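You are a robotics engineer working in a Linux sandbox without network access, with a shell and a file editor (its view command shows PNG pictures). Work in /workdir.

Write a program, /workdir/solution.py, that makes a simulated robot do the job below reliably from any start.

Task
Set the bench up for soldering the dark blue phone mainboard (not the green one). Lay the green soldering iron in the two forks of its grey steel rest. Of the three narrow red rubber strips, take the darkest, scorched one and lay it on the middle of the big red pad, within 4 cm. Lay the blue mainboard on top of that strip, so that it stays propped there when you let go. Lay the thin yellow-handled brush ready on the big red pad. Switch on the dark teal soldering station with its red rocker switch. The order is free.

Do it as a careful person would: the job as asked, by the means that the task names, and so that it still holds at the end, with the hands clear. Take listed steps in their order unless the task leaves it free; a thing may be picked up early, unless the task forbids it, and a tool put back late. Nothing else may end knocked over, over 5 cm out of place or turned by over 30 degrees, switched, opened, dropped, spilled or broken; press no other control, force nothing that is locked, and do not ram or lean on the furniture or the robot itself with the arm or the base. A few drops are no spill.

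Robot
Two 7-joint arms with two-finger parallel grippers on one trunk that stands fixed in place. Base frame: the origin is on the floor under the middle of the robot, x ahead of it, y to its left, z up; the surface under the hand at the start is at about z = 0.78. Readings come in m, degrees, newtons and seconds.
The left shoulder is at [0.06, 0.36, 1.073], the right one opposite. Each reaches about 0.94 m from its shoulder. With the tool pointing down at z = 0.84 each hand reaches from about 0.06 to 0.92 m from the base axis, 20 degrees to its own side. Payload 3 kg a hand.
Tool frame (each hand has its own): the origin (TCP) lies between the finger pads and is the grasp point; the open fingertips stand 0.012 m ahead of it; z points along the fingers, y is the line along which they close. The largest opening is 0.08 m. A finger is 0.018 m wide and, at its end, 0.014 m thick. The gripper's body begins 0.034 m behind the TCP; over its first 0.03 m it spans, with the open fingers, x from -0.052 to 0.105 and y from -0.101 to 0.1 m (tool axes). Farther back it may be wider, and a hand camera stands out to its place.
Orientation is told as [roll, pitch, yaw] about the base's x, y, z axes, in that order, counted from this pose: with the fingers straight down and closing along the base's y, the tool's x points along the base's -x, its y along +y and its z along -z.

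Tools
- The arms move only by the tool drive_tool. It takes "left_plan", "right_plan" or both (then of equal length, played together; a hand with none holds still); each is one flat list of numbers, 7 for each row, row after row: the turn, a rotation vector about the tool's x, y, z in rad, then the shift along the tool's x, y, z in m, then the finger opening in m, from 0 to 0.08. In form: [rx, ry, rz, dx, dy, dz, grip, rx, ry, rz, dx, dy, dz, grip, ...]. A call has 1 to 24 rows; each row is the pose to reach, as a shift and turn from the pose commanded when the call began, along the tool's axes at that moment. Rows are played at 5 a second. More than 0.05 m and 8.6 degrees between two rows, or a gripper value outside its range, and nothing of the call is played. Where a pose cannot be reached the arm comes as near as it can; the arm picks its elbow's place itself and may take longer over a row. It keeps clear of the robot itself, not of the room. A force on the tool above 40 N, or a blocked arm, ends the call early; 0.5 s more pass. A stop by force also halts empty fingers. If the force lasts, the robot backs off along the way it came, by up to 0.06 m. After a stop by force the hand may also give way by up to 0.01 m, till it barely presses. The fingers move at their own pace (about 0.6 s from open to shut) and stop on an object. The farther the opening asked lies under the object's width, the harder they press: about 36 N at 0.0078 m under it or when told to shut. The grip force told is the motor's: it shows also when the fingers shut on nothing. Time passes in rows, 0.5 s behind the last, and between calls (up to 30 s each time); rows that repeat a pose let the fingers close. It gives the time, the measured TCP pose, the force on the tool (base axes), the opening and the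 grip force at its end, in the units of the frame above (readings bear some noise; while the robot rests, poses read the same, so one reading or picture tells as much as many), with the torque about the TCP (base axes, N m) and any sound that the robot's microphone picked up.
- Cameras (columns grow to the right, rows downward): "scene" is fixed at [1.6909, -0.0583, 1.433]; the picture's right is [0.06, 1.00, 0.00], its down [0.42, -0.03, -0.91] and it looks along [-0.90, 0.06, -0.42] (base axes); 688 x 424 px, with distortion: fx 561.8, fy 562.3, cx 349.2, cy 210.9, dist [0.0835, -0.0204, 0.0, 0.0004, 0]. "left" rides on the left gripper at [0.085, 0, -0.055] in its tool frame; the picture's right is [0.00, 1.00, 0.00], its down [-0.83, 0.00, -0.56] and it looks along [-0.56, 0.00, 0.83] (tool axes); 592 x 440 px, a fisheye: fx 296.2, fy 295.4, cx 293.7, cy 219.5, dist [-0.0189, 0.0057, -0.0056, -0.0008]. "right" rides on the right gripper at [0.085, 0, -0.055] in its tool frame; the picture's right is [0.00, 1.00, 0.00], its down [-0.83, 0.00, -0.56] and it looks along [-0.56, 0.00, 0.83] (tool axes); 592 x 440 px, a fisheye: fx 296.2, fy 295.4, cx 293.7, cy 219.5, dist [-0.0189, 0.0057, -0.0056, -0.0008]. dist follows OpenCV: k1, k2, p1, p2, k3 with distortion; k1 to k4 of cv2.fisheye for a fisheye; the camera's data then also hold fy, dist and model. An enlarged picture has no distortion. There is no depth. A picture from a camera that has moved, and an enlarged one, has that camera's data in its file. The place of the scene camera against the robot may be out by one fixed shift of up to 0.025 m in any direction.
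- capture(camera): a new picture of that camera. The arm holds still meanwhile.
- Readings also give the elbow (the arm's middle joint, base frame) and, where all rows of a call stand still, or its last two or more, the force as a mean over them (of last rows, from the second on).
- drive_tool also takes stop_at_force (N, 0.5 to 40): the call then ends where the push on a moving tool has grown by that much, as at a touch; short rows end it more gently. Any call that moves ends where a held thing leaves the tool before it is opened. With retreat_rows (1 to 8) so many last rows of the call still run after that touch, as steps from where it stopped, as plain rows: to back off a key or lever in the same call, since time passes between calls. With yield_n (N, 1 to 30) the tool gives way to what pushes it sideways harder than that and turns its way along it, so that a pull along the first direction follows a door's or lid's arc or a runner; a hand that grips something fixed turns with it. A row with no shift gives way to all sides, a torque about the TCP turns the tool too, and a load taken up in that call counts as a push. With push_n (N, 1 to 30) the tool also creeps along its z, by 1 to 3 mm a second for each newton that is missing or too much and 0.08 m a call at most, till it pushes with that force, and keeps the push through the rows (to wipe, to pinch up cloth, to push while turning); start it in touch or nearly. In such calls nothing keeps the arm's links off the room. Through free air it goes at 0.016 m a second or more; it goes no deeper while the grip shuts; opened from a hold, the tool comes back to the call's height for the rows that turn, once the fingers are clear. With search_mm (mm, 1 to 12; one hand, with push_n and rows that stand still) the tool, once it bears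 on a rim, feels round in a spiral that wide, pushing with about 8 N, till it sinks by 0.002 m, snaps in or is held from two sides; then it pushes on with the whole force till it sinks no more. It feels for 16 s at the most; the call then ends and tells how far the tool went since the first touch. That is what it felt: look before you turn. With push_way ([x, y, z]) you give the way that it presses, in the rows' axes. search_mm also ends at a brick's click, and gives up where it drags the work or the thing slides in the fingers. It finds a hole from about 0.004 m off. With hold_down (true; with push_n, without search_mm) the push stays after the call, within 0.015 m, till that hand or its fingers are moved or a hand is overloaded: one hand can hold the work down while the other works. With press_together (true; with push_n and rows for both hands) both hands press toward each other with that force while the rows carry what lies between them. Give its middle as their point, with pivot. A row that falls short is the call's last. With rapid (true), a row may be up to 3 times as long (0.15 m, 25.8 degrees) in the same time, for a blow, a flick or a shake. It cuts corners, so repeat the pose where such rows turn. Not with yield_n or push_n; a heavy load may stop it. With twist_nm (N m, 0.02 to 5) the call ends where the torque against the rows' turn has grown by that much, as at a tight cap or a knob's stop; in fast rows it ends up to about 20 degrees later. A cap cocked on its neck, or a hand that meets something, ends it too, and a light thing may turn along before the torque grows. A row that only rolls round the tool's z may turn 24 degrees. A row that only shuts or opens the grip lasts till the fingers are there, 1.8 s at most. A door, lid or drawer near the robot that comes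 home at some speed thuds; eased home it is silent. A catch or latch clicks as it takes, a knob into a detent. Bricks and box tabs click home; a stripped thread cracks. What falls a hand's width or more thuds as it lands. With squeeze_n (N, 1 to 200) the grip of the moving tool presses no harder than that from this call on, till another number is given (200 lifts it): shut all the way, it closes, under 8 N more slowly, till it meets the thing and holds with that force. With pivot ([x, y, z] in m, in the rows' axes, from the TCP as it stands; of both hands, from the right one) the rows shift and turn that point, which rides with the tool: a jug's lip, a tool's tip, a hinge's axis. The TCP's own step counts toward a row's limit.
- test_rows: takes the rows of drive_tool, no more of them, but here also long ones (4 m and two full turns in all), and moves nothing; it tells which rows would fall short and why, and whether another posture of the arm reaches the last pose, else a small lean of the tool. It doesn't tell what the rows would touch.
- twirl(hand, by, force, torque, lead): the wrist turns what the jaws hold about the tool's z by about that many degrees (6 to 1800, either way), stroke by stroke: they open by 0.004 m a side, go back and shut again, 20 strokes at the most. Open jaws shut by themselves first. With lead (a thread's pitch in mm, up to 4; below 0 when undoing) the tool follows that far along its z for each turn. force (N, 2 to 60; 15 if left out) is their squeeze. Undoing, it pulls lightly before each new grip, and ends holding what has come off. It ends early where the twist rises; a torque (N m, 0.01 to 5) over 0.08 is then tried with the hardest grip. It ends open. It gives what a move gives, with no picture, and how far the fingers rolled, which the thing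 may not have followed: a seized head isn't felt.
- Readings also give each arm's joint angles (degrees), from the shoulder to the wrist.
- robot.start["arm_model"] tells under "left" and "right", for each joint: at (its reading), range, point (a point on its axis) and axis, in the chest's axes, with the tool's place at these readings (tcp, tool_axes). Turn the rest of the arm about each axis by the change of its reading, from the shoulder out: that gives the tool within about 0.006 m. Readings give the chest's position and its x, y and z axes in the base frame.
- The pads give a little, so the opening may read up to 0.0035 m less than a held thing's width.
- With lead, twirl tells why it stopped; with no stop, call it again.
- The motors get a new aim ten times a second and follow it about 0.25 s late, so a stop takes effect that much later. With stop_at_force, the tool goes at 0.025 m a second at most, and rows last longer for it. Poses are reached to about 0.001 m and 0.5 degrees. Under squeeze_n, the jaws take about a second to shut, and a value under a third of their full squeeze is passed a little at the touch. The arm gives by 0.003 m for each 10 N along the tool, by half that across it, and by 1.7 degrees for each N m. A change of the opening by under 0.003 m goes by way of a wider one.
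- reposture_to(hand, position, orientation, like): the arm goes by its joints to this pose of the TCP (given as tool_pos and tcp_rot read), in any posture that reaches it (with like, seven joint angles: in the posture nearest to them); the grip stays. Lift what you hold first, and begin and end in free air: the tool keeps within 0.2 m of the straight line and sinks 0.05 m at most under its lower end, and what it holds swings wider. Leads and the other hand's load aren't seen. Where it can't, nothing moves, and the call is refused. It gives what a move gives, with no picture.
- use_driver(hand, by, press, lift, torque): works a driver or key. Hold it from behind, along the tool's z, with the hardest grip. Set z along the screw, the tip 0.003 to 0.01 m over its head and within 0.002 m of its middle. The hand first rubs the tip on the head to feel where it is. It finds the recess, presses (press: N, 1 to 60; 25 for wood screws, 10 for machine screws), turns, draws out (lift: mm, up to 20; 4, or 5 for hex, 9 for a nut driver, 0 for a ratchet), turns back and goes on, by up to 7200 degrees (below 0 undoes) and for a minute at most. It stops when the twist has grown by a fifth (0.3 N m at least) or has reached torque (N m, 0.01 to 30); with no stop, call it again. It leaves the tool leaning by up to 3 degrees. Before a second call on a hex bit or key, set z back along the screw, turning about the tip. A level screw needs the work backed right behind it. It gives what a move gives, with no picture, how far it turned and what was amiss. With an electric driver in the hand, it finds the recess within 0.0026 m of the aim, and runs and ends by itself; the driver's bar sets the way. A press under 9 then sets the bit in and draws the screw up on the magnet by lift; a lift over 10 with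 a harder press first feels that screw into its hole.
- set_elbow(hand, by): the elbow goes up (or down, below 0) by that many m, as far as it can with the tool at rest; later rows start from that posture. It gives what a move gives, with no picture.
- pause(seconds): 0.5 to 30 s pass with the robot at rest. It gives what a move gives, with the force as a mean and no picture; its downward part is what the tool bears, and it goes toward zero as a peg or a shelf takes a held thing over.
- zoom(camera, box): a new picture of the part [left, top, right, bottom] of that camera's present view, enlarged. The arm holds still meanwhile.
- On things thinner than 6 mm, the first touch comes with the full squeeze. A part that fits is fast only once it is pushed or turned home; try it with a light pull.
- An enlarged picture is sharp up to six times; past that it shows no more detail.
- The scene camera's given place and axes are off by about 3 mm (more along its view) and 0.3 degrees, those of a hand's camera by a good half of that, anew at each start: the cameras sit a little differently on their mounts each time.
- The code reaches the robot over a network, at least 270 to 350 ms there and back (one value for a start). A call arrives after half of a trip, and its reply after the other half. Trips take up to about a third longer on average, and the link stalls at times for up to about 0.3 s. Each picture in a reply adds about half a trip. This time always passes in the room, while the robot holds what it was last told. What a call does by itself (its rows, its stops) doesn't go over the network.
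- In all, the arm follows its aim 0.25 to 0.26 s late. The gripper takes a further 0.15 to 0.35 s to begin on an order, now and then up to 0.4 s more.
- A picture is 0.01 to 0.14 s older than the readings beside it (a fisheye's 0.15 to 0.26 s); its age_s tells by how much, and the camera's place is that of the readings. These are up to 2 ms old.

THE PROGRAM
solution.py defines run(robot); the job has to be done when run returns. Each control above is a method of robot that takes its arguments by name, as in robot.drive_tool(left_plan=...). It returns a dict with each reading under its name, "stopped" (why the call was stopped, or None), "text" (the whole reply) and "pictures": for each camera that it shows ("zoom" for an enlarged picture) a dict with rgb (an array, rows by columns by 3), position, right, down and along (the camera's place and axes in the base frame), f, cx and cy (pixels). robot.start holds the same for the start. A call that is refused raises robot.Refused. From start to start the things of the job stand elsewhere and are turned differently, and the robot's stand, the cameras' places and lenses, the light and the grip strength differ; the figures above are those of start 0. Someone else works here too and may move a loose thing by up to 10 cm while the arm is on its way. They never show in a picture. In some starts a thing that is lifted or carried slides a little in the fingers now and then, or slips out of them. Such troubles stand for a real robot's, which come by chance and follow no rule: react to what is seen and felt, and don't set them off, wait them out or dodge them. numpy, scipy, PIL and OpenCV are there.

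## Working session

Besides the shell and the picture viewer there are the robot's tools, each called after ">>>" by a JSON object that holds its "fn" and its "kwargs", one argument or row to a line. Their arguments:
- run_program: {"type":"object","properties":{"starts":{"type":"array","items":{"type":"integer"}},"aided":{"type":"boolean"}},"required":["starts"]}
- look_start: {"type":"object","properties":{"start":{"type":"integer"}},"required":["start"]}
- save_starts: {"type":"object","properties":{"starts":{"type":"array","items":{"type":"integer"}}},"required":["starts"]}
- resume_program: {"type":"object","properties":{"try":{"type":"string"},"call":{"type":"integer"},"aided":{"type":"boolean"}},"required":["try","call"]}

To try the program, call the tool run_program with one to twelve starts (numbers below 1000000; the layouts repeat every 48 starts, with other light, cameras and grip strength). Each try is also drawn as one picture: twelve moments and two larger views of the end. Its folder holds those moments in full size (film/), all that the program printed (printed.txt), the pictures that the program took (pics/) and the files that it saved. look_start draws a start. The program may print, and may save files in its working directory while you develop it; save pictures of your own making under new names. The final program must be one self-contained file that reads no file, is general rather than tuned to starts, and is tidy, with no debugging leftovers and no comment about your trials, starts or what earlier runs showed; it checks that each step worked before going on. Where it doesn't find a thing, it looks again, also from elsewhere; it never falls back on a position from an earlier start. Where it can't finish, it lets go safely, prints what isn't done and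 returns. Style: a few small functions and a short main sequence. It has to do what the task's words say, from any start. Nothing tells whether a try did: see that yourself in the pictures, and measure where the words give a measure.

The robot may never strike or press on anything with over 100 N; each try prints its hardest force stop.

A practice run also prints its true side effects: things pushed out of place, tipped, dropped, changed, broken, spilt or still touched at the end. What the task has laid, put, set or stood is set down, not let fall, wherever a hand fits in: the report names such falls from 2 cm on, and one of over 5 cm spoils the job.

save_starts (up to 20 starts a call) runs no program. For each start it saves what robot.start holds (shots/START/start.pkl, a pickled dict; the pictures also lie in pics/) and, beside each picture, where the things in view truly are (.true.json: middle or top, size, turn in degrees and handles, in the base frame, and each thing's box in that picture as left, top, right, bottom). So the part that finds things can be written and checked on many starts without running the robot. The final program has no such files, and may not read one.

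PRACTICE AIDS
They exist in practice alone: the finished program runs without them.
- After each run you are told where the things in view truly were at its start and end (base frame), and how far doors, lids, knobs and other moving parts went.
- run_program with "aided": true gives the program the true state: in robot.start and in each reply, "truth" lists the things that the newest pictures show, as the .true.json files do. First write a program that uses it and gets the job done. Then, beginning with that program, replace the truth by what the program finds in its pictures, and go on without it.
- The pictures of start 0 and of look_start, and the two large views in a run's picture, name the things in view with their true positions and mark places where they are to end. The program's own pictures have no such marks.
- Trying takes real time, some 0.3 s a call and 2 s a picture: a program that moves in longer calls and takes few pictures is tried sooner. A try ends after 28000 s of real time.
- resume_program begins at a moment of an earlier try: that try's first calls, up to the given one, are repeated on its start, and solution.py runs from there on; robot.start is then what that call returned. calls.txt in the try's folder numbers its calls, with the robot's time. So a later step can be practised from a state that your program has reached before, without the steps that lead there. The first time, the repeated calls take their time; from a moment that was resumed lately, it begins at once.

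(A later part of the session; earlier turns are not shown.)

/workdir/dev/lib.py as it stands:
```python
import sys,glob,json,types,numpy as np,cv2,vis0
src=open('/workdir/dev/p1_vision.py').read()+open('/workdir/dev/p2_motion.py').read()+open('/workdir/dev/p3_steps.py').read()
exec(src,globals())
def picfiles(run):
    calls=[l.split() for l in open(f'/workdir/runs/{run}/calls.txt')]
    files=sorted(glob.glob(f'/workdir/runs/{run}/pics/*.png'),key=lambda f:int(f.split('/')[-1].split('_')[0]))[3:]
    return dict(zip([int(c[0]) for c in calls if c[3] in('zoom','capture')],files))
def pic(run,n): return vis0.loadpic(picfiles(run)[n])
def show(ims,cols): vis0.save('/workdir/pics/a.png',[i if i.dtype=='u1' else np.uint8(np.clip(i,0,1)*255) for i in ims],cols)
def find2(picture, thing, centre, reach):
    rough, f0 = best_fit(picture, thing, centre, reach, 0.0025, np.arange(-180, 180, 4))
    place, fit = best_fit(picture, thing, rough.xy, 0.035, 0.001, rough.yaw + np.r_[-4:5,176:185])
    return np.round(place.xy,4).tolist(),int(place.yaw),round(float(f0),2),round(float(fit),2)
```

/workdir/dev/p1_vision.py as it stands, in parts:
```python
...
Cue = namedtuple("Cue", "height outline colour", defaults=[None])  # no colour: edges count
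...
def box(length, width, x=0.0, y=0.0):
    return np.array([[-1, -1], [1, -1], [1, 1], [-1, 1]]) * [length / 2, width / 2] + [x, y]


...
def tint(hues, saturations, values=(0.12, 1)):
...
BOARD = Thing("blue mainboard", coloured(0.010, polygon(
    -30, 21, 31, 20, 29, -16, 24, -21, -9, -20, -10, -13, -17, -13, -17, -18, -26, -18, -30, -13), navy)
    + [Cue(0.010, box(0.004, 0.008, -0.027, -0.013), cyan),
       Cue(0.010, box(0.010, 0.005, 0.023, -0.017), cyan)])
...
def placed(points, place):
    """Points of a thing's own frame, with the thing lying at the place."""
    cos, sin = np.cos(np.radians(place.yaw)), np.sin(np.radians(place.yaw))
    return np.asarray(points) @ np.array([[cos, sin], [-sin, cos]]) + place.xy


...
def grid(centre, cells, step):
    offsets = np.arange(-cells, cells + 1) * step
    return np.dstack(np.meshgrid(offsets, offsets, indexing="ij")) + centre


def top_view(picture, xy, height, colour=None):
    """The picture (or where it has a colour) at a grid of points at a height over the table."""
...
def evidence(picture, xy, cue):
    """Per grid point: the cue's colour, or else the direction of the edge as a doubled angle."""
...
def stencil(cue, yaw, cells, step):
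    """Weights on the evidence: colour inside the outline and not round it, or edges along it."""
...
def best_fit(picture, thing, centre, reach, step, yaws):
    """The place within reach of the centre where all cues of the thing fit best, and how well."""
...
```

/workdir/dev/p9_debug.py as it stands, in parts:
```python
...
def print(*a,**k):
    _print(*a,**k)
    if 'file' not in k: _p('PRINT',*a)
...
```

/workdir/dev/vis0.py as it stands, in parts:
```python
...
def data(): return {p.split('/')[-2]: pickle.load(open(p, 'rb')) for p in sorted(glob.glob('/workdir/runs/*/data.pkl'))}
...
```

```bash
cd /workdir; cut -c1-230 runs/011_start0/log.txt
```

```text
   8.7 #5   fit big red pad wide [0.3725, 0.02] -91 0.71 err [0.5, 0.0] truth [[0.372, 0.02, 0.785], -92.0, 0]
   8.7 #5   fit scorched strip wide [0.41, 0.141] -2 0.73 err [1.0, -4.0] truth [[0.409, 0.145, 0.787], 0.0, 0]
   8.7 #5   fit blue mainboard wide [0.3525, 0.0985] 21 0.65 err [1.5, 0.5] truth [[0.351, 0.098, 0.79], 22.0, 0]
   8.7 #5   fit soldering iron wide [0.32, -0.0605] -101 0.74 err [1.5, -0.7] truth [[0.321, -0.047, 0.795], -101.0, 6]
   8.7 #5   fit iron's rest wide [0.349, -0.2035] -91 0.66 err [2.0, 1.5] truth [None, -90.0, None]
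  22.5 #9   fit yellow brush wide [0.722, 0.018] 81 0.19 err [-137.0, -230.0] truth [[0.859, 0.248, 0.784], 112.0, 1]
  34.7 #14   fit yellow brush wide [0.8565, 0.2485] 112 0.83 err [-2.5, 0.5] truth [[0.859, 0.248, 0.784], 112.0, 1]
  42.1 #16   fit big red pad zoom [0.3675, 0.019] -92 0.74 err [-4.5, -1.0] truth [[0.372, 0.02, 0.785], -92.0, 0]
  45.2 #18   fit big red pad zoom [0.3685, 0.019] -92 0.74 err [-3.5, -1.0] truth [[0.372, 0.02, 0.785], -92.0, 0]
  53.9 #21   fit big red pad zoom [0.3735, 0.019] -92 0.74 err [1.5, -1.0] truth [[0.372, 0.02, 0.785], -92.0, 0]
  53.9 #21 camera error [2.5, 0.0]
  57.4 #23   fit soldering iron zoom [0.3175, -0.059] -101 0.76 err [-1.0, 0.8] truth [[0.321, -0.047, 0.795], -101.0, 6]
  57.4 #23   fit iron's rest zoom [0.3395, -0.096] -87 0.12 err [-7.5, 109.0] truth [None, -90.0, None]
  61.6 #25   fit iron's rest zoom [0.3465, -0.2035] 91 0.76 err [-0.5, 1.5] truth [[0.347, -0.205, 0.8], 0.0, 0]
  61.6 #25 CARRY soldering iron 2.63 ((0.0, 0.0), 0, 0, 0, 0.012) [0.318, -0.059, 0.8, -101.0, 0.0] [0.347, -0.204, 0.818, -89.0, 0.0]
  73.7 #29 touch [0.3188, -0.06, 0.8003, -101.1, 0.4] off [1.3, -1.0, 0.3]
  75.7 #30 jaws 0 0.0109
  83.2 #33 touch [0.3483, -0.2031, 0.8151, -89.1, 0.3] off [1.8, 0.4, -2.9]
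  85.0 #34 jaws 0.0206 0.0208
  90.1 #37   fit soldering iron zoom [0.3433, -0.1981] -88 0.73 err [-0.9, 2.9] truth [[0.344, -0.188, 0.811], -89.0, 45]
  90.1 #37   fit iron's rest zoom [0.3463, -0.2041] -89 0.50 err [-0.7, 0.9] truth [[0.347, -0.205, 0.8], 0.0, 0]
  94.9 #39   fit big red pad zoom [0.37, 0.018] -92 0.77 err [-2.0, -2.0] truth [[0.372, 0.02, 0.785], -92.0, 0]
  98.7 #41   fit scorched strip zoom [0.4085, 0.144] -2 0.83 err [-0.5, -1.0] truth [[0.409, 0.145, 0.787], 0.0, 0]
  98.7 #41   fit blue mainboard zoom [0.35, 0.0995] 21 0.67 err [-1.0, 1.5] truth [[0.351, 0.098, 0.79], 22.0, 0]
  98.7 #41 CARRY blue mainboard 1.64 ((-0.004, 0.0), 180, 0, 0, 0.044) [0.346, 0.098, 0.8, -159.0, 0.0] [0.339, -0.058, 0.8, -92.0, 0.0]
 110.6 #44 touch [0.3462, 0.0968, 0.8001, -158.9, -0.1] off [-0.1, -1.3, 0.1]
 111.8 #45 !! [0.3462, 0.0967, 0.8002] [0.0, -0.1, -158.9] 0.051 stopped in row 1 (left hand): the force on the tool passed its limit at 40 N (the readings are from after the stop); the commanded pose is now the measured one None 
 111.8 #45 PRINT strip_on_pad: stopped in row 1 (left hand): the force on the tool passed its limit at 40 N (the readings are from after the stop); the commanded pose is now the measured one
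 115.0 #47 jaws 0.0505 0.0508
 119.8 #50   fit big red pad zoom [0.37, 0.0185] -92 0.77 err [-2.0, -1.5] truth [[0.372, 0.02, 0.785], -92.0, 0]
 123.8 #52   fit scorched strip zoom [0.4085, 0.1445] -2 0.81 err [-0.5, -0.5] truth [[0.409, 0.145, 0.787], 0.0, 0]
 123.8 #52   fit blue mainboard zoom [0.351, 0.0995] 22 0.67 err [0.0, 1.5] truth [[0.351, 0.098, 0.79], 22.0, 0]
 123.8 #52 CARRY blue mainboard 1.78 ((-0.004, 0.0), 0, 0, 0, 0.044) [0.347, 0.098, 0.8, 22.0, 0.0] [0.325, -0.053, 0.8, -2.0, 0.0]
 139.7 #56 touch [0.3472, 0.0972, 0.8002, 22.2, -0.2] off [-0.1, -0.8, 0.2]
 143.0 #57 jaws 0 0.0406
 150.7 #60 touch [0.3243, -0.053, 0.8003, -2.2, 0.0] off [-0.7, 0.5, 0.3]
 152.5 #61 jaws 0.0506 0.0506
 157.5 #64   fit big red pad zoom [0.371, 0.0175] -92 0.77 err [-1.0, -2.5] truth [[0.372, 0.02, 0.785], -92.0, 0]
 161.8 #66   fit scorched strip zoom [0.409, 0.1455] -179 0.86 err [0.0, 0.5] truth [[0.409, 0.145, 0.787], 0.0, 0]
 165.8 #68   fit blue mainboard zoom [0.3283, -0.0525] -1 0.67 err [-0.7, 0.5] truth [[0.329, -0.053, 0.79], -1.0, 0]
 181.2 #72 SLID [0.3621, 0.1445]
 184.7 #74   fit big red pad zoom [0.371, 0.018] -92 0.76 err [-1.0, -2.0] truth [[0.372, 0.02, 0.785], -92.0, 0]
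 189.1 #76   fit scorched strip zoom [0.3611, 0.1445] -2 0.89 err [-0.9, -0.5] truth [[0.362, 0.145, 0.787], -1.0, 0]
 192.8 #78   fit blue mainboard zoom [0.3283, -0.0525] -1 0.67 err [-0.7, 0.5] truth [[0.329, -0.053, 0.79], -1.0, 0]
 192.8 #78 CARRY scorched strip 1.18 ((-0.024, 0.0), 0, 0, 0, 0.027) [0.337, 0.145, 0.8, -2.0, 0.0] [0.339, 0.039, 0.804, 18.0, 0.0]
 204.7 #81 touch [0.337, 0.1481, 0.8001, -2.1, 0.2] off [-0.1, 2.8, 0.1]
 206.8 #82 jaws 0 0.025
 213.5 #85 touch [0.3401, 0.0416, 0.8055, 18.4, 0.2] off [1.4, 2.7, 1.5]
 215.4 #86 jaws 0.035 0.035
 220.2 #89   fit big red pad zoom [0.371, 0.0185] -92 0.79 err [-1.0, -1.5] truth [[0.372, 0.02, 0.785], -92.0, 0]
 220.2 #89   fit scorched strip zoom [0.3626, 0.0506] -161 0.80 err [-1.4, 1.6] truth [[0.364, 0.049, 0.792], 19.0, 0]
 220.2 #89   fit scorched strip zoom [0.3626, 0.0506] -161 0.80 err [-1.4, 1.6] truth [[0.364, 0.049, 0.792], 19.0, 0]
 225.0 #91   fit blue mainboard zoom [0.3293, -0.0515] -1 0.68 err [0.3, 1.5] truth [[0.329, -0.053, 0.79], -1.0, 0]
 225.0 #91 CARRY blue mainboard 2.19 ((-0.004, 0.0), 0, 0, 0, 0.044) [0.325, -0.051, 0.8, -1.0, 0.0] [0.351, 0.047, 0.808, 19.0, 0.0]
 234.2 #94 touch [0.3255, -0.0509, 0.8002, -1.1, -0.2] off [0.2, 0.5, 0.2]
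 236.3 #95 jaws 0 0.0405
 243.2 #98 touch [0.3523, 0.0464, 0.8081, 19.0, -0.3] off [1.0, -0.3, 0.1]
 245.0 #99 jaws 0.0505 0.0508
 249.8 #102   fit scorched strip zoom [0.4081, 0.0006] 134 0.39 err [44.1, -48.4] truth [[0.364, 0.049, 0.792], 19.0, 0]
 253.4 #104   fit scorched strip wide [0.3335, 0.2805] -125 0.40 err [-30.5, 231.5] truth [[0.364, 0.049, 0.792], 19.0, 0]
 259.1 #106   fit scorched strip wide [0.4115, -0.008] -52 0.39 err [47.5, -57.0] truth [[0.364, 0.049, 0.792], 19.0, 0]
 265.8 #108   fit scorched strip wide [0.4085, -0.0025] -45 0.39 err [44.5, -51.5] truth [[0.364, 0.049, 0.792], 19.0, 0]
 271.7 #110   fit scorched strip wide [0.42, 0.171] -4 0.59 err [56.0, 122.0] truth [[0.364, 0.049, 0.792], 19.0, 0]
 277.8 #112   fit scorched strip zoom [0.363, 0.053] -169 0.29 err [-1.0, 4.0] truth [[0.364, 0.049, 0.792], 19.0, 0]
 282.0 #114   fit scorched strip wide [0.444, 0.5675] -100 0.40 err [80.0, 518.5] truth [[0.364, 0.049, 0.792], 19.0, 0]
 290.4 #117   fit scorched strip wide [0.688, 0.3135] -88 0.26 err [324.0, 264.5] truth [[0.364, 0.049, 0.792], 19.0, 0]
 296.6 #119   fit scorched strip wide [0.692, 0.3145] -87 0.26 err [328.0, 265.5] truth [[0.364, 0.049, 0.792], 19.0, 0]
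 302.5 #121   fit scorched strip wide [0.7525, 0.526] -61 0.15 err [388.5, 477.0] truth [[0.364, 0.049, 0.792], 19.0, 0]
 302.5 #121 PRINT board_on_strip: the scorched strip is nowhere to be seen
 311.0 #124   fit big red pad zoom [0.371, 0.019] -92 0.79 err [-1.0, -1.0] truth [[0.372, 0.02, 0.785], -92.0, 0]
 311.0 #124   fit scorched strip zoom [0.362, 0.0555] -169 0.30 err [-2.0, 6.5] truth [[0.364, 0.049, 0.792], 19.0, 0]
 317.5 #126   fit yellow brush zoom [0.858, 0.2495] 112 0.82 err [-1.0, 1.5] truth [[0.859, 0.248, 0.784], 112.0, 1]
 327.6 #132   fit yellow brush zoom [0.859, 0.2485] 112 0.83 err [0.0, 0.5] truth [[0.859, 0.248, 0.784], 112.0, 1]
 327.6 #132 CARRY yellow brush 1.39 ((-0.012, 0.0), 180, -20, 0, 0.007) [0.863, 0.237, 0.794, -68.0, -20.0] [0.316, -0.015, 0.802, -82.0, -20.0]
 345.1 #136 touch [0.8619, 0.2384, 0.7945, -67.8, -19.9] off [-1.6, 1.0, 0.1]
 347.2 #137 jaws 0 0.0058
 360.6 #141 touch [0.3175, -0.0164, 0.8024, -82.0, -20.0] off [1.7, -1.0, 0.0]
 362.5 #142 jaws 0.0158 0.016
 368.3 #145   fit big red pad zoom [0.371, 0.018] -92 0.78 err [-1.0, -2.0] truth [[0.372, 0.02, 0.785], -92.0, 0]
 368.3 #145   fit scorched strip zoom [0.4075, -0.0005] 133 0.37 err [43.5, -49.5] truth [[0.364, 0.049, 0.792], 19.0, 0]
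 368.3 #145   fit yellow brush zoom [0.3145, -0.0064] 99 0.82 err [-1.5, -0.4] truth [[0.316, -0.006, 0.792], 98.0, 1]
 381.4 #149   fit station's switch wide [0.606, -0.17] -1 0.82 err [0.0, -2.0] truth [[0.606, -0.168, 0.83], None, None]
 386.7 #151   fit station's switch zoom [0.607, -0.169] 0 0.85 err [1.0, -1.0] truth [[0.606, -0.168, 0.83], None, None]
 395.3 #154   fit station's switch zoom [0.6055, -0.1665] 0 0.85 err [-0.5, 1.5] truth [[0.606, -0.168, 0.83], None, None]
 403.8 #157   fit station's switch zoom [0.607, -0.169] 0 0.85 err [1.0, -1.0] truth [[0.606, -0.168, 0.83], None, None]
 403.8 #157 camera error [0.7, -1.3]
 403.8 #157   fit station's switch zoom [0.607, -0.169] 0 0.85 err [1.0, -1.0] truth [[0.606, -0.168, 0.83], None, None]
 413.1 #160 !! [0.6225, -0.1682, 0.8447] [0.1, 0.0, 0.0] 0.0 stopped in row 10 (right hand): the force on the tool changed by as much as was asked; the commanded pose now lies on the row's line, as far along as the tool got click 
 413.1 #160 touch [0.6225, -0.1682, 0.8447, 0.0, 0.0] off [2.5, 0.8, -0.3]
 419.5 #164   fit station's switch zoom [0.607, -0.168] 0 0.85 err [1.0, 0.0] truth [[0.606, -0.168, 0.83], None, None]
 432.5 #168   fit soldering iron zoom [0.3443, -0.1981] -88 0.72 err [0.1, 2.9] truth [[0.344, -0.188, 0.811], -89.0, 45]
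 432.5 #168   fit iron's rest zoom [0.3473, -0.2041] -90 0.50 err [0.3, 0.9] truth [[0.347, -0.205, 0.8], 0.0, 0]
 437.2 #170   fit big red pad zoom [0.371, 0.0185] -92 0.77 err [-1.0, -1.5] truth [[0.372, 0.02, 0.785], -92.0, 0]
 437.2 #170   fit scorched strip zoom [0.4081, 0.0001] -46 0.36 err [44.1, -48.9] truth [[0.364, 0.049, 0.792], 19.0, 0]
 441.7 #172   fit scorched strip wide [0.334, 0.2825] -124 0.40 err [-30.0, 233.5] truth [[0.364, 0.049, 0.792], 19.0, 0]
 447.1 #174   fit scorched strip wide [0.411, -0.0075] -52 0.39 err [47.0, -56.5] truth [[0.364, 0.049, 0.792], 19.0, 0]
 453.7 #176   fit scorched strip wide [0.4075, -0.0015] -45 0.38 err [43.5, -50.5] truth [[0.364, 0.049, 0.792], 19.0, 0]
 459.4 #178   fit scorched strip wide [0.42, 0.171] -4 0.50 err [56.0, 122.0] truth [[0.364, 0.049, 0.792], 19.0, 0]
 465.8 #180   fit scorched strip zoom [0.359, 0.0605] 15 0.29 err [-5.0, 11.5] truth [[0.364, 0.049, 0.792], 19.0, 0]
 469.9 #182   fit scorched strip wide [0.4455, 0.567] -100 0.43 err [81.5, 518.0] truth [[0.364, 0.049, 0.792], 19.0, 0]
 478.2 #185   fit scorched strip wide [0.655, 0.3125] -90 0.27 err [291.0, 263.5] truth [[0.364, 0.049, 0.792], 19.0, 0]
 484.3 #187   fit scorched strip wide [0.6595, 0.3135] 88 0.22 err [295.5, 264.5] truth [[0.364, 0.049, 0.792], 19.0, 0]
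 490.3 #189   fit scorched strip wide [0.741, 0.5685] -84 0.19 err [377.0, 519.5] truth [[0.364, 0.049, 0.792], 19.0, 0]
 490.3 #189 PRINT strip_on_pad: the scorched strip is nowhere to be seen
 498.9 #192   fit scorched strip zoom [0.3606, 0.0551] -167 0.28 err [-3.4, 6.1] truth [[0.364, 0.049, 0.792], 19.0, 0]
 502.3 #194   fit scorched strip wide [0.3335, 0.283] -125 0.40 err [-30.5, 234.0] truth [[0.364, 0.049, 0.792], 19.0, 0]
 507.9 #196   fit scorched strip wide [0.5, 0.5015] -124 0.38 err [136.0, 452.5] truth [[0.364, 0.049, 0.792], 19.0, 0]
 514.6 #198   fit scorched strip wide [0.4095, -0.0005] -44 0.39 err [45.5, -49.5] truth [[0.364, 0.049, 0.792], 19.0, 0]
 520.1 #200   fit scorched strip wide [0.412, 0.139] -3 0.26 err [48.0, 90.0] truth [[0.364, 0.049, 0.792], 19.0, 0]
 525.6 #202   fit scorched strip wide [0.4175, 0.4325] -104 0.32 err [53.5, 383.5] truth [[0.364, 0.049, 0.792], 19.0, 0]
 530.5 #204   fit scorched strip wide [0.6895, 0.314] -88 0.26 err [325.5, 265.0] truth [[0.364, 0.049, 0.792], 19.0, 0]
 535.6 #206   fit scorched strip wide [0.6595, 0.3185] 88 0.23 err [295.5, 269.5] truth [[0.364, 0.049, 0.792], 19.0, 0]
 541.3 #208   fit scorched strip wide [0.749, 0.569] -90 0.18 err [385.0, 520.0] truth [[0.364, 0.049, 0.792], 19.0, 0]
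 541.3 #208 PRINT board_on_strip: the scorched strip is nowhere to be seen
 549.9 #211   fit big red pad zoom [0.371, 0.02] -91 0.77 err [-1.0, -0.0] truth [[0.372, 0.02, 0.785], -92.0, 0]
 549.9 #211   fit scorched strip zoom [0.361, 0.0555] -167 0.29 err [-3.0, 6.5] truth [[0.364, 0.049, 0.792], 19.0, 0]
 549.9 #211   fit yellow brush zoom [0.3135, -0.0054] 98 0.81 err [-2.5, 0.6] truth [[0.316, -0.006, 0.792], 98.0, 1]
 549.9 #211 PRINT Not done: strip on pad, board on strip
 549.9 #211 real 942.0938940048218 cpu 98.533930104 {'drive_tool': 710, 'zoom': 74, 'capture': 60}
```

View /workdir/runs/011_start0/film.png

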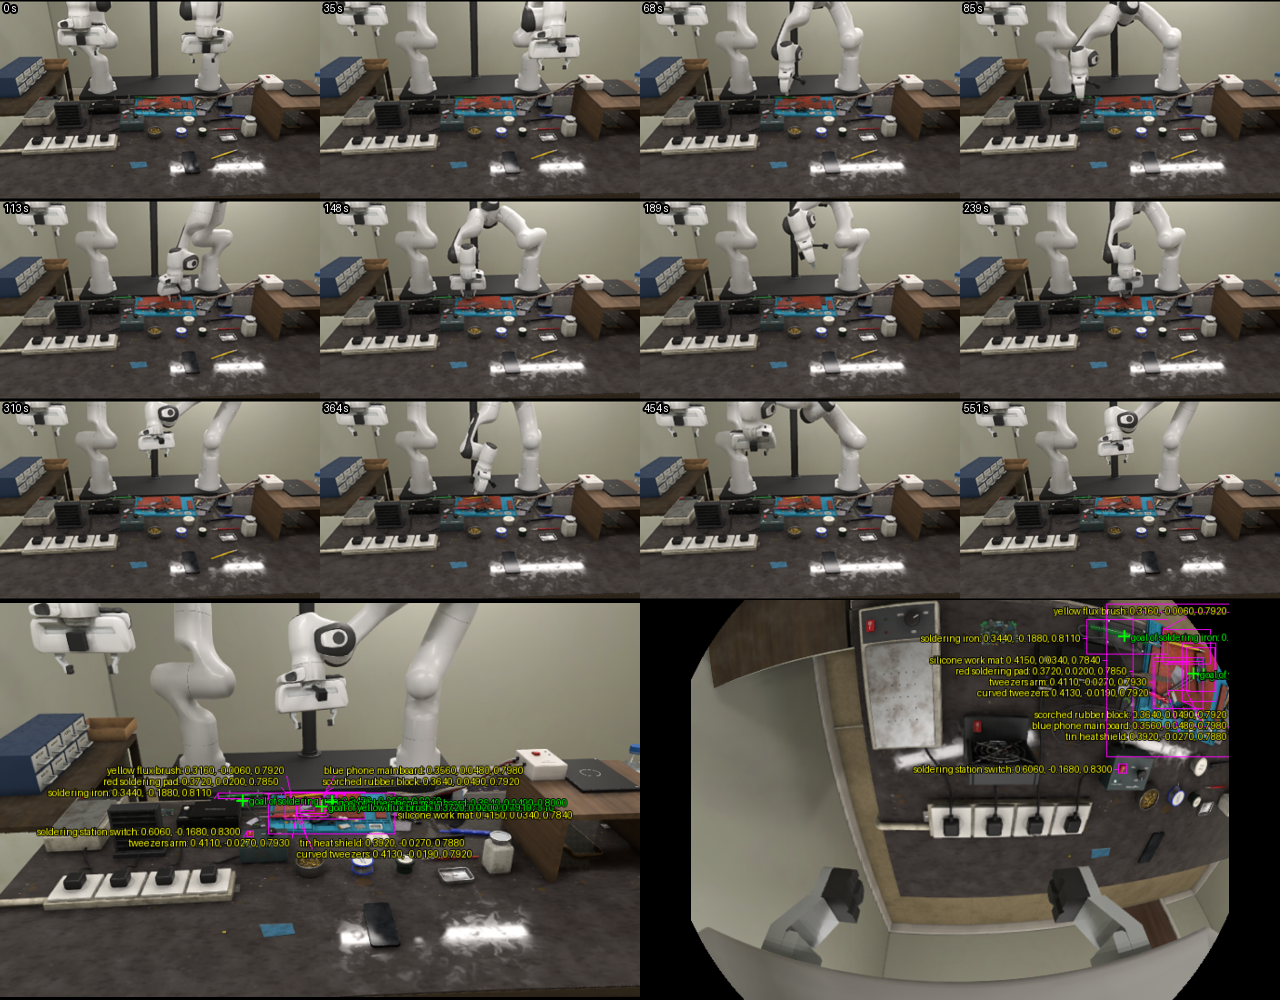

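```bash
cd /workdir && grep -v "fit .* wide" runs/011_start3/log.txt | cut -c1-330 | head -70
```

```text
  41.3 #16   fit big red pad zoom [0.3695, 0.119] -92 0.73 err [-2.5, -1.0] truth [[0.372, 0.12, 0.785], -92.0, 0]
  44.5 #18   fit big red pad zoom [0.3695, 0.119] -92 0.74 err [-2.5, -1.0] truth [[0.372, 0.12, 0.785], -92.0, 0]
  52.8 #21   fit big red pad zoom [0.3745, 0.117] -92 0.74 err [2.5, -3.0] truth [[0.372, 0.12, 0.785], -92.0, 0]
  52.8 #21 camera error [2.5, -1.0]
  56.1 #23   fit soldering iron zoom [0.3175, 0.039] -102 0.78 err [-1.0, -1.2] truth [[0.321, 0.053, 0.795], -101.0, 6]
  56.1 #23   fit iron's rest zoom [0.3575, 0.047] -107 0.12 err [10.5, 152.0] truth [None, -90.0, None]
  60.2 #25   fit iron's rest zoom [0.347, -0.105] -90 0.77 err [0.0, 0.0] truth [[0.347, -0.105, 0.8], 0.0, 0]
  60.2 #25 CARRY soldering iron 2.22 ((0.0, 0.0), 0, 0, 0, 0.012) [0.318, 0.039, 0.8, -102.0, 0.0] [0.347, -0.105, 0.818, -90.0, 0.0]
  71.8 #29 touch [0.3175, 0.0398, 0.8005, -101.9, -0.1] off [0.0, 0.8, 0.5]
  73.8 #30 jaws 0 0.0105
  80.9 #33 touch [0.3474, -0.1056, 0.8167, -89.8, -0.2] off [0.4, -0.6, -1.3]
  82.7 #34 jaws 0.0205 0.0206
  87.4 #37   fit soldering iron zoom [0.3434, -0.1031] -90 0.72 err [0.2, 1.9] truth [[0.343, -0.092, 0.811], -89.0, 45]
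  87.4 #37   fit iron's rest zoom [0.3464, -0.1051] -89 0.44 err [-0.6, -0.1] truth [[0.347, -0.105, 0.8], 0.0, 0]
  91.8 #39   fit big red pad zoom [0.372, 0.118] -92 0.76 err [0.0, -2.0] truth [[0.372, 0.12, 0.785], -92.0, 0]
  95.5 #41   fit scorched strip zoom [0.4095, 0.245] -180 0.78 err [0.5, 0.0] truth [[0.409, 0.245, 0.787], 0.0, 0]
  99.5 #43   fit blue mainboard zoom [0.3745, -0.043] -176 0.56 err [-21.5, -243.0] truth [[0.396, 0.2, 0.79], 91.0, 0]
 114.7 #47 SLID [0.3618, 0.2451]
 118.5 #49   fit big red pad zoom [0.371, 0.1175] -92 0.75 err [-1.0, -2.5] truth [[0.372, 0.12, 0.785], -92.0, 0]
 122.2 #51   fit scorched strip zoom [0.3633, 0.2451] -181 0.84 err [0.3, -0.9] truth [[0.363, 0.246, 0.787], 0.0, 0]
 126.3 #53   fit blue mainboard zoom [0.373, -0.0425] -176 0.53 err [-23.0, -242.5] truth [[0.396, 0.2, 0.79], 91.0, 0]
 126.3 #53 CARRY scorched strip 1.31 ((0.02, 0.0), 180, 0, 0, 0.027) [0.343, 0.245, 0.8, -1.0, 0.0] [0.344, 0.149, 0.804, -92.0, 0.0]
 137.6 #56 touch [0.343, 0.245, 0.8004, -1.1, -0.1] off [-0.3, -0.4, 0.4]
 140.0 #57 jaws 0 0.025
 147.7 #60 touch [0.3435, 0.1484, 0.8054, -91.9, -0.1] off [-0.6, -0.6, 1.4]
 149.4 #61 jaws 0.035 0.0352
 154.1 #64   fit big red pad zoom [0.372, 0.1175] -91 0.77 err [0.0, -1.5] truth [[0.372, 0.119, 0.785], -92.0, 0]
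 154.1 #64   fit scorched strip zoom [0.342, 0.1284] -94 0.86 err [-1.0, -0.6] truth [[0.343, 0.129, 0.792], -91.0, 0]
 154.1 #64   fit scorched strip zoom [0.342, 0.1284] -94 0.86 err [-1.0, -0.6] truth [[0.343, 0.129, 0.792], -91.0, 0]
 159.0 #66   fit blue mainboard zoom [0.373, -0.043] -176 0.52 err [-22.0, -242.0] truth [[0.395, 0.199, 0.79], 92.0, 0]
 159.0 #66 CARRY blue mainboard 4.01 ((0.0, 0.004), 90, 0, 0, 0.061) [0.373, -0.047, 0.8, -86.0, 0.0] [0.338, 0.129, 0.808, -184.0, 0.0]
 167.7 #69 touch [0.3738, -0.0464, 0.8003, -86.2, 0.0] off [0.5, 0.6, 0.3]
 169.8 #70 jaws 0 0.0515
 171.4 #71 jaws 0.072 0.0713
 173.0 #72 PRINT board_on_strip: the fingers did not close well on the blue mainboard
 174.2 #73 jaws 0.0814 0.0794
 178.7 #76   fit scorched strip zoom [0.341, 0.1284] -94 0.85 err [-2.0, -0.6] truth [[0.343, 0.129, 0.792], -91.0, 0]
 182.3 #78   fit blue mainboard zoom [0.328, -0.0425] -174 0.51 err [-67.0, -241.5] truth [[0.395, 0.199, 0.79], 92.0, 0]
 182.3 #78 CARRY blue mainboard 2.14 ((0.0, 0.004), 90, 0, 0, 0.061) [0.328, -0.046, 0.8, -84.0, 0.0] [0.337, 0.129, 0.808, -184.0, 0.0]
 191.1 #81 touch [0.3294, -0.0465, 0.7981, -84.3, 0.2] off [1.0, -0.0, -1.9]
 193.1 #82 jaws 0 0.0478
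 194.9 #83 jaws 0.072 0.0719
 196.5 #84 PRINT board_on_strip: the fingers did not close well on the blue mainboard
 198.2 #85 jaws 0.0819 0.0802
 202.7 #88   fit scorched strip zoom [0.342, 0.1294] -94 0.85 err [-1.0, 0.4] truth [[0.343, 0.129, 0.792], -91.0, 0]
 206.4 #90   fit blue mainboard zoom [0.328, -0.043] -176 0.52 err [-67.0, -242.0] truth [[0.395, 0.199, 0.79], 92.0, 0]
 206.4 #90 CARRY blue mainboard 3.12 ((0.0, 0.004), 90, 0, 0, 0.061) [0.328, -0.047, 0.8, -86.0, 0.0] [0.338, 0.13, 0.808, -184.0, 0.0]
 217.1 #93 touch [0.3281, -0.0469, 0.7982, -86.0, 0.1] off [-0.2, 0.1, -1.8]
 219.1 #94 jaws 0 0.0491
 220.8 #95 jaws 0.072 0.0722
 222.4 #96 PRINT board_on_strip: the fingers did not close well on the blue mainboard
 223.8 #97 jaws 0.0822 0.0799
 228.3 #100   fit scorched strip zoom [0.342, 0.1294] -94 0.85 err [-1.0, 0.4] truth [[0.343, 0.129, 0.792], -91.0, 0]
 231.8 #102   fit blue mainboard zoom [0.3365, -0.0435] -176 0.50 err [-58.5, -242.5] truth [[0.395, 0.199, 0.79], 92.0, 0]
 231.8 #102 CARRY blue mainboard 3.88 ((0.0, 0.004), 90, 0, 0, 0.061) [0.337, -0.047, 0.8, -86.0, 0.0] [0.338, 0.13, 0.808, -184.0, 0.0]
 241.5 #105 touch [0.3368, -0.0473, 0.7922, -85.7, -0.4] off [0.0, 0.2, -7.8]
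 245.3 #106 jaws 0 0.05
 246.9 #107 jaws 0.072 0.0719
 248.6 #108 PRINT board_on_strip: the fingers did not close well on the blue mainboard
 250.0 #109 jaws 0.0819 0.0797
 254.4 #112   fit scorched strip zoom [0.341, 0.1294] -94 0.85 err [-2.0, 0.4] truth [[0.343, 0.129, 0.792], -91.0, 0]
 258.0 #114   fit blue mainboard zoom [0.38, -0.043] -176 0.54 err [-15.0, -242.0] truth [[0.395, 0.199, 0.79], 92.0, 0]
 258.0 #114 CARRY blue mainboard 5.09 ((0.0, 0.004), 90, 0, 0, 0.061) [0.38, -0.047, 0.8, -86.0, 0.0] [0.337, 0.13, 0.808, -184.0, 0.0]
 264.6 #116 touch [0.3805, -0.0468, 0.8306, -85.9, -0.1] off [0.2, 0.2, 30.6]
 266.6 #117 jaws 0 0.0496
 268.3 #118 jaws 0.072 0.0715
 269.9 #119 PRINT board_on_strip: the fingers did not close well on the blue mainboard
 271.7 #120 jaws 0.0815 0.0795
 276.1 #123   fit scorched strip zoom [0.341, 0.1284] -94 0.85 err [-2.0, -0.6] truth [[0.343, 0.129, 0.792], -91.0, 0]
 279.8 #125   fit blue mainboard zoom [0.38, -0.0385] -182 0.55 err [-15.0, -237.5] truth [[0.395, 0.199, 0.79], 92.0, 0]
```

View /workdir/runs/011_start3/film.png

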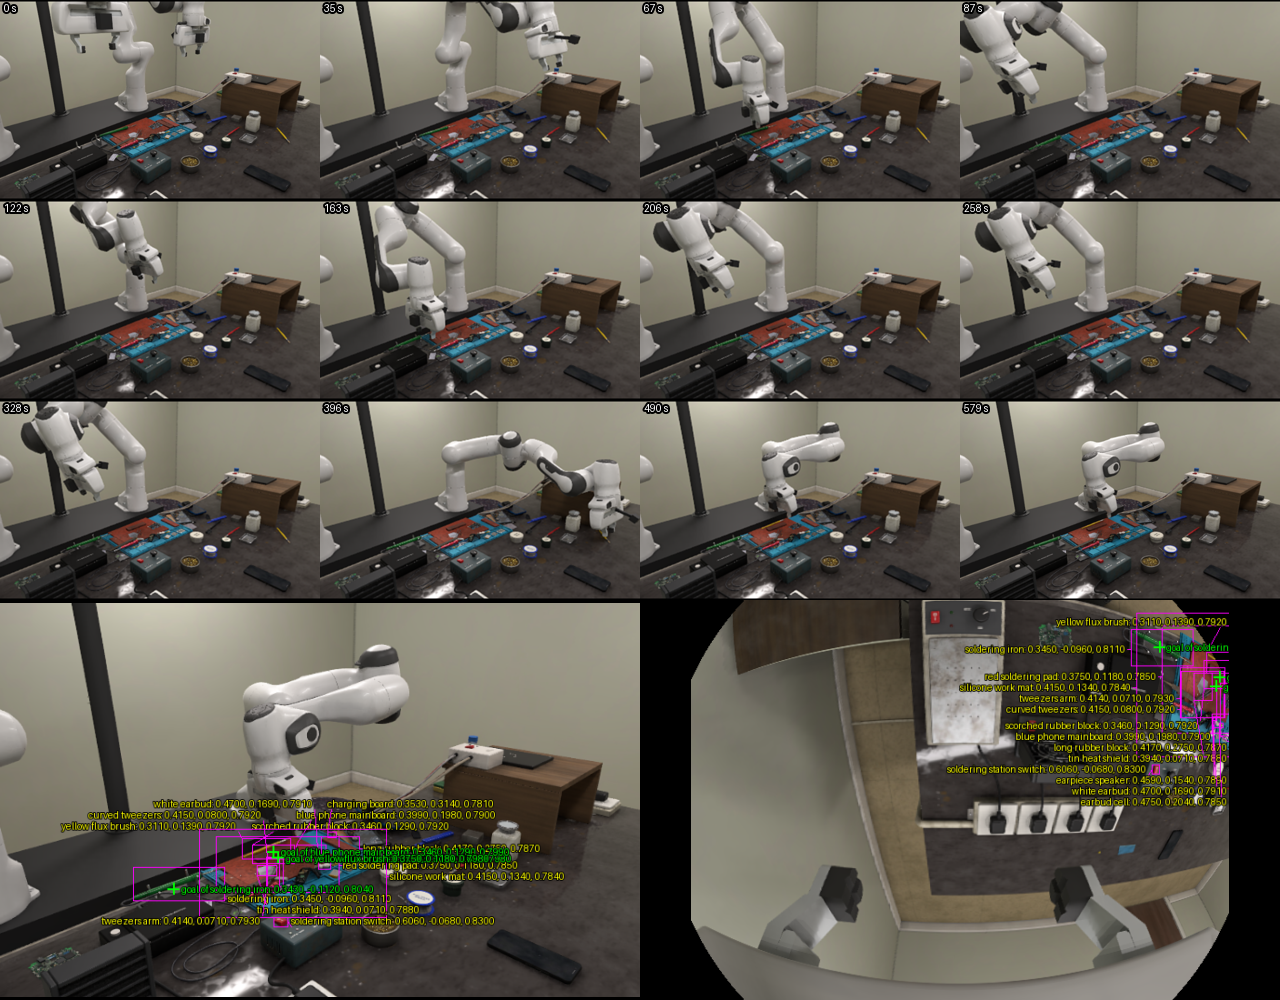

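```bash
cd /workdir && grep "wide" runs/011_start3/log.txt | cut -c1-200 | head -7;  grep -v "fit " runs/011_start3/log.txt | cut -c1-420 | sed -n '/CARRY yellow/,$p' | head -16; tail -1 runs/011_start3/log.txt
```

```text
   9.4 #5   fit big red pad wide [0.3735, 0.1165] -92 0.71 err [1.5, -3.5] truth [[0.372, 0.12, 0.785], -92.0, 0]
   9.4 #5   fit scorched strip wide [0.412, 0.2435] -2 0.70 err [3.0, -1.5] truth [[0.409, 0.245, 0.787], 0.0, 0]
   9.4 #5   fit blue mainboard wide [0.3425, -0.044] -176 0.54 err [-53.5, -244.0] truth [[0.396, 0.2, 0.79], 91.0, 0]
   9.4 #5   fit soldering iron wide [0.321, 0.0375] -100 0.73 err [2.5, -2.7] truth [[0.321, 0.053, 0.795], -101.0, 6]
   9.4 #5   fit iron's rest wide [0.3495, -0.106] -89 0.65 err [2.5, -1.0] truth [None, -90.0, None]
  23.3 #9   fit yellow brush wide [0.713, 0.067] -80 0.18 err [-122.0, -464.0] truth [[0.835, 0.531, 0.784], -51.0, 1]
  34.9 #14   fit yellow brush wide [0.8315, 0.5315] -53 0.72 err [-3.5, 0.5] truth [[0.835, 0.531, 0.784], -51.0, 1]
 386.6 #175 CARRY yellow brush 3.99 ((0.042, 0.0), 180, 12, 45, 0.007) [0.862, 0.498, 0.794, -186.0, 12.0] [0.31, 0.192, 0.802, -91.0, 12.0]
 400.0 #178 touch [0.8631, 0.4974, 0.794, -185.6, 12.0] off [0.7, -0.5, 0.4]
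 402.0 #179 jaws 0 0.0046
 418.6 #184 touch [0.3101, 0.1919, 0.8017, -91.1, 11.9] off [-0.2, -0.2, 0.1]
 420.4 #185 jaws 0.0146 0.0142
 421.8 #186 !! [0.3103, 0.1921, 0.8207] [0.1, 12.3, -91.0] 0.0142 None None [('left hand out of reach, approached as far as the arm can', "row 3 (row 3: the arm would meet the robot's body; short by 0.004 m and 0.0 degrees)")] [-64.9, 60.3, 85.1, 161.2, -83.7, 72.8, 2.3]
 421.8 #186 PRINT brush_on_pad: a pose is out of reach
 423.5 #187 jaws 0.0242 0.0247
 424.6 #188 !! [0.3102, 0.1922, 0.8224] [0.1, 12.3, -91.0] 0.0247 None None [('left hand out of reach, approached as far as the arm can', "row 1 (row 1: the arm would meet the robot's body; short by 0.005 m and 0.0 degrees)")] [-65.1, 60.3, 85.5, 161.3, -83.4, 72.9, 2.1]
 424.6 #188 PRINT The left hand could not get clear: a pose is out of reach
 426.1 #189 !! [0.3102, 0.1922, 0.8223] [0.1, 12.3, -91.0] 0.0799 None None [('left hand out of reach, approached as far as the arm can', "row 1 (row 1: the arm would meet the robot's body; short by 0.037 m and 0.0 degrees)")] [-65.1, 60.3, 85.5, 161.2, -83.4, 72.9, 2.1]
 426.1 #189 PRINT brush_on_pad: a pose is out of reach
 427.4 #190 jaws 0.0899 0.0799
 428.4 #191 !! [0.3103, 0.1922, 0.8244] [-0.2, 11.9, -91.1] 0.0799 None None [('left hand out of reach, approached as far as the arm can', "row 1 (row 1: the arm would meet the robot's body; short by 0.006 m and 0.0 degrees)")] [-65.7, 60.5, 86.0, 161.3, -82.9, 72.8, 1.5]
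 428.4 #191 PRINT The left hand could not get clear: a pose is out of reach
 429.4 #192 !! [0.3104, 0.1923, 0.8243] [-0.2, 11.9, -91.1] 0.0799 None None [('left hand out of reach, approached as far as the arm can', "row 1 (row 1: the arm would meet the robot's body; short by 0.037 m and 0.0 degrees)")] [-65.7, 60.5, 85.9, 161.3, -82.9, 72.8, 1.6]
 579.0 #327 real 909.5928912162781 cpu 45.797672396 {'drive_tool': 773, 'zoom': 76, 'capture': 16}
```

```bash
cd /workdir/dev
cat > t8.py <<'EOF'
from lib import *
def cuefit(picture,cue,place,step=0.001):
    size=int(np.hypot(*cue.outline.T).max()/step)+5
    return float((evidence(picture,grid(place.xy,size,step),cue)*stencil(cue,place.yaw,size,step)).sum())
if __name__=='__main__':
    D=vis0.data(); cases=[]
    for k,d in D.items():
        t={x['name']:x for x in d['truth']} if isinstance(d['truth'],list) else d['truth']
        for v in('survey','pad'): cases.append((k+v,d[v],np.array(t['blue phone mainboard']['centre'][:2]),t['blue phone mainboard']['yaw']))
    for n in(5,39): cases.append(('011_3 true %d'%n,pic('011_start3',n),np.array([.396,.2]),91))
    for n in(5,39,102): cases.append(('011_0 true %d'%n,pic('011_start0',n),np.array([.351,.098] if n<100 else [.356,.048]),21))
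    cases+=[('false',pic('011_start3',5),np.array([.3425,-.044]),-176),('false',pic('011_start3',43),np.array([.3745,-.043]),-176)]
    ims=[]
    for name,p,c,yaw in cases:
        pl,f=best_fit(p,BOARD,c,0.008,0.001,yaw+np.arange(-4,5)); _,f0=best_fit(p,BOARD,c,0.01,0.0025,yaw+np.arange(-5,5,4))
        print(name,'%.2f rough %.2f'%(f,f0),['%.2f'%cuefit(p,q,pl) for q in BOARD.cues])
        ims.append(top_view(p,placed(grid(0,120,0.00033),pl),0.01)[0])
    show(ims,5)
EOF
python t8.py
```

```text
008_start1survey 0.69 rough 0.60 ['0.63', '0.82', '0.63', '0.70']
008_start1pad 0.70 rough 0.63 ['0.55', '0.81', '0.74', '0.71']
008_start11survey 0.69 rough 0.61 ['0.56', '0.81', '0.72', '0.68']
008_start11pad 0.67 rough 0.58 ['0.52', '0.77', '0.67', '0.73']
008_start3survey 0.64 rough 0.55 ['0.64', '0.81', '0.66', '0.49']
008_start3pad 0.68 rough 0.60 ['0.60', '0.79', '0.63', '0.73']
008_start4survey 0.65 rough 0.56 ['0.66', '0.78', '0.64', '0.53']
008_start4pad 0.70 rough 0.59 ['0.64', '0.81', '0.74', '0.64']
011_3 true 5 0.65 rough 0.55 ['0.66', '0.80', '0.62', '0.54']
011_3 true 39 0.69 rough 0.62 ['0.60', '0.82', '0.71', '0.64']
011_0 true 5 0.65 rough 0.55 ['0.59', '0.79', '0.62', '0.63']
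011_0 true 39 0.69 rough 0.60 ['0.63', '0.84', '0.67', '0.65']
011_0 true 102 0.67 rough 0.60 ['0.49', '0.87', '0.67', '0.71']
false 0.51 rough 0.52 ['0.24', '0.59', '0.64', '0.76']
false 0.56 rough 0.50 ['0.34', '0.55', '0.77', '0.68']
```

View /workdir/pics/a.png

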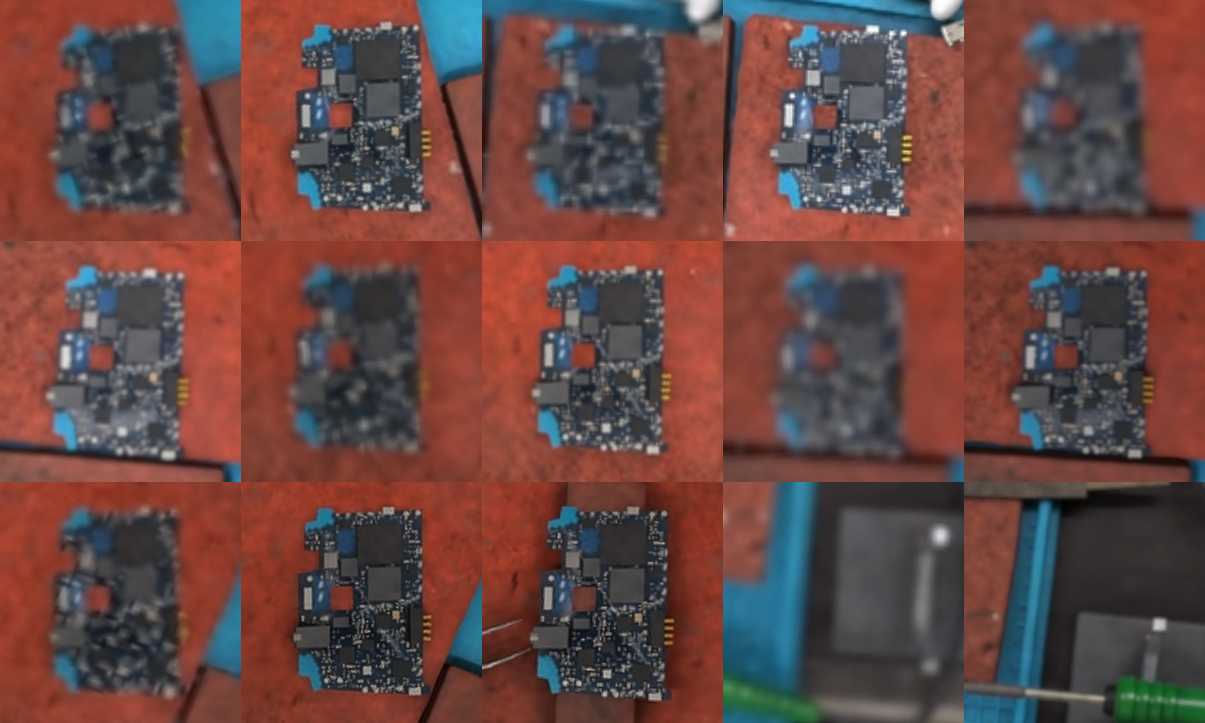

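```bash
cd /workdir/dev && cat > t9.py <<'EOF'
from t8 import *
D=vis0.data(); cases=[]
for k,d in D.items():
    t={x['name']:x for x in d['truth']} if isinstance(d['truth'],list) else d['truth']
    for v in('survey','pad'): cases.append((k+v,d[v],np.array(t['blue phone mainboard']['centre'][:2]),t['blue phone mainboard']['yaw']))
for n in(5,39,102): cases.append(('011_0 true %d'%n,pic('011_start0',n),np.array([.351,.098] if n<100 else [.356,.048]),21))
cases+=[('false',pic('011_start3',5),np.array([.3425,-.044]),-176),('false',pic('011_start3',43),np.array([.3745,-.043]),-176)]
def speckled(rgb):
    light=np.log(rgb.mean(axis=2)+0.03)
    return (cv2.GaussianBlur(abs(light-cv2.GaussianBlur(light,None,2)),None,2)/0.06).clip(0,1)
blue=tint((206,240),(0.35,1),(0.1,0.7))
for name,p,c,yaw in cases:
    pl,f=best_fit(p,BOARD,c,0.008,0.001,yaw+np.arange(-4,5))
    o=[]
    for s in((-0.020,-0.0055),(-0.003,-0.013),(-0.028,-0.012),(0.008,0.022)):
        v=top_view(p,placed(grid(s,1,0.001),pl),0.01)[0].mean(axis=(0,1)); o.append(np.round(cv2.cvtColor(v[None,None],cv2.COLOR_RGB2HSV)[0,0],2).tolist())
    print(name,[[round(x,2) for x in q] for q in o],['%.2f'%cuefit(p,q,pl) for q in (Cue(0.01,box(0.007,0.005,-0.020,-0.0055),blue),Cue(0.01,box(0.011,0.005,-0.002,-0.013),blue),Cue(0.01,BOARD.cues[0].outline,speckled))])
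EOF
python t9.py
```

```text
008_start1survey [[210.08, 0.59, 0.39], [214.58, 0.36, 0.46], [198.71, 0.63, 0.56], [21.01, 0.56, 0.49]] ['0.84', '0.42', '0.66']
008_start1pad [[210.33, 0.64, 0.48], [211.67, 0.43, 0.57], [196.22, 0.76, 0.69], [28.61, 0.6, 0.54]] ['0.87', '0.60', '0.67']
008_start11survey [[212.36, 0.59, 0.47], [218.1, 0.37, 0.5], [199.81, 0.65, 0.69], [18.55, 0.59, 0.45]] ['0.87', '0.44', '0.63']
008_start11pad [[213.06, 0.54, 0.59], [212.89, 0.32, 0.76], [198.51, 0.67, 0.84], [31.71, 0.63, 0.55]] ['0.79', '0.32', '0.62']
008_start3survey [[212.65, 0.52, 0.41], [227.34, 0.25, 0.46], [202.99, 0.56, 0.56], [15.41, 0.6, 0.52]] ['0.78', '0.00', '0.62']
008_start3pad [[213.0, 0.55, 0.56], [212.45, 0.4, 0.65], [198.67, 0.66, 0.82], [23.02, 0.65, 0.62]] ['0.74', '0.54', '0.61']
008_start4survey [[209.95, 0.54, 0.36], [229.32, 0.22, 0.42], [198.68, 0.61, 0.51], [17.38, 0.63, 0.53]] ['0.75', '0.02', '0.68']
008_start4pad [[210.42, 0.59, 0.47], [211.06, 0.37, 0.59], [195.26, 0.75, 0.7], [25.44, 0.66, 0.58]] ['0.81', '0.50', '0.69']
011_0 true 5 [[212.04, 0.55, 0.36], [227.92, 0.19, 0.46], [197.06, 0.59, 0.51], [16.86, 0.65, 0.5]] ['0.81', '0.00', '0.66']
011_0 true 39 [[209.91, 0.62, 0.36], [209.99, 0.42, 0.42], [194.85, 0.8, 0.58], [24.8, 0.65, 0.44]] ['0.90', '0.64', '0.70']
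011_0 true 102 [[210.11, 0.59, 0.38], [210.67, 0.4, 0.46], [194.66, 0.78, 0.57], [25.79, 0.67, 0.37]] ['0.83', '0.57', '0.63']
false [[347.32, 0.1, 0.19], [199.48, 0.62, 0.38], [197.11, 0.66, 0.5], [277.64, 0.03, 0.28]] ['0.00', '0.00', '0.43']
false [[356.08, 0.08, 0.19], [196.55, 0.66, 0.44], [198.05, 0.69, 0.54], [318.17, 0.02, 0.41]] ['0.00', '0.00', '0.25']
```

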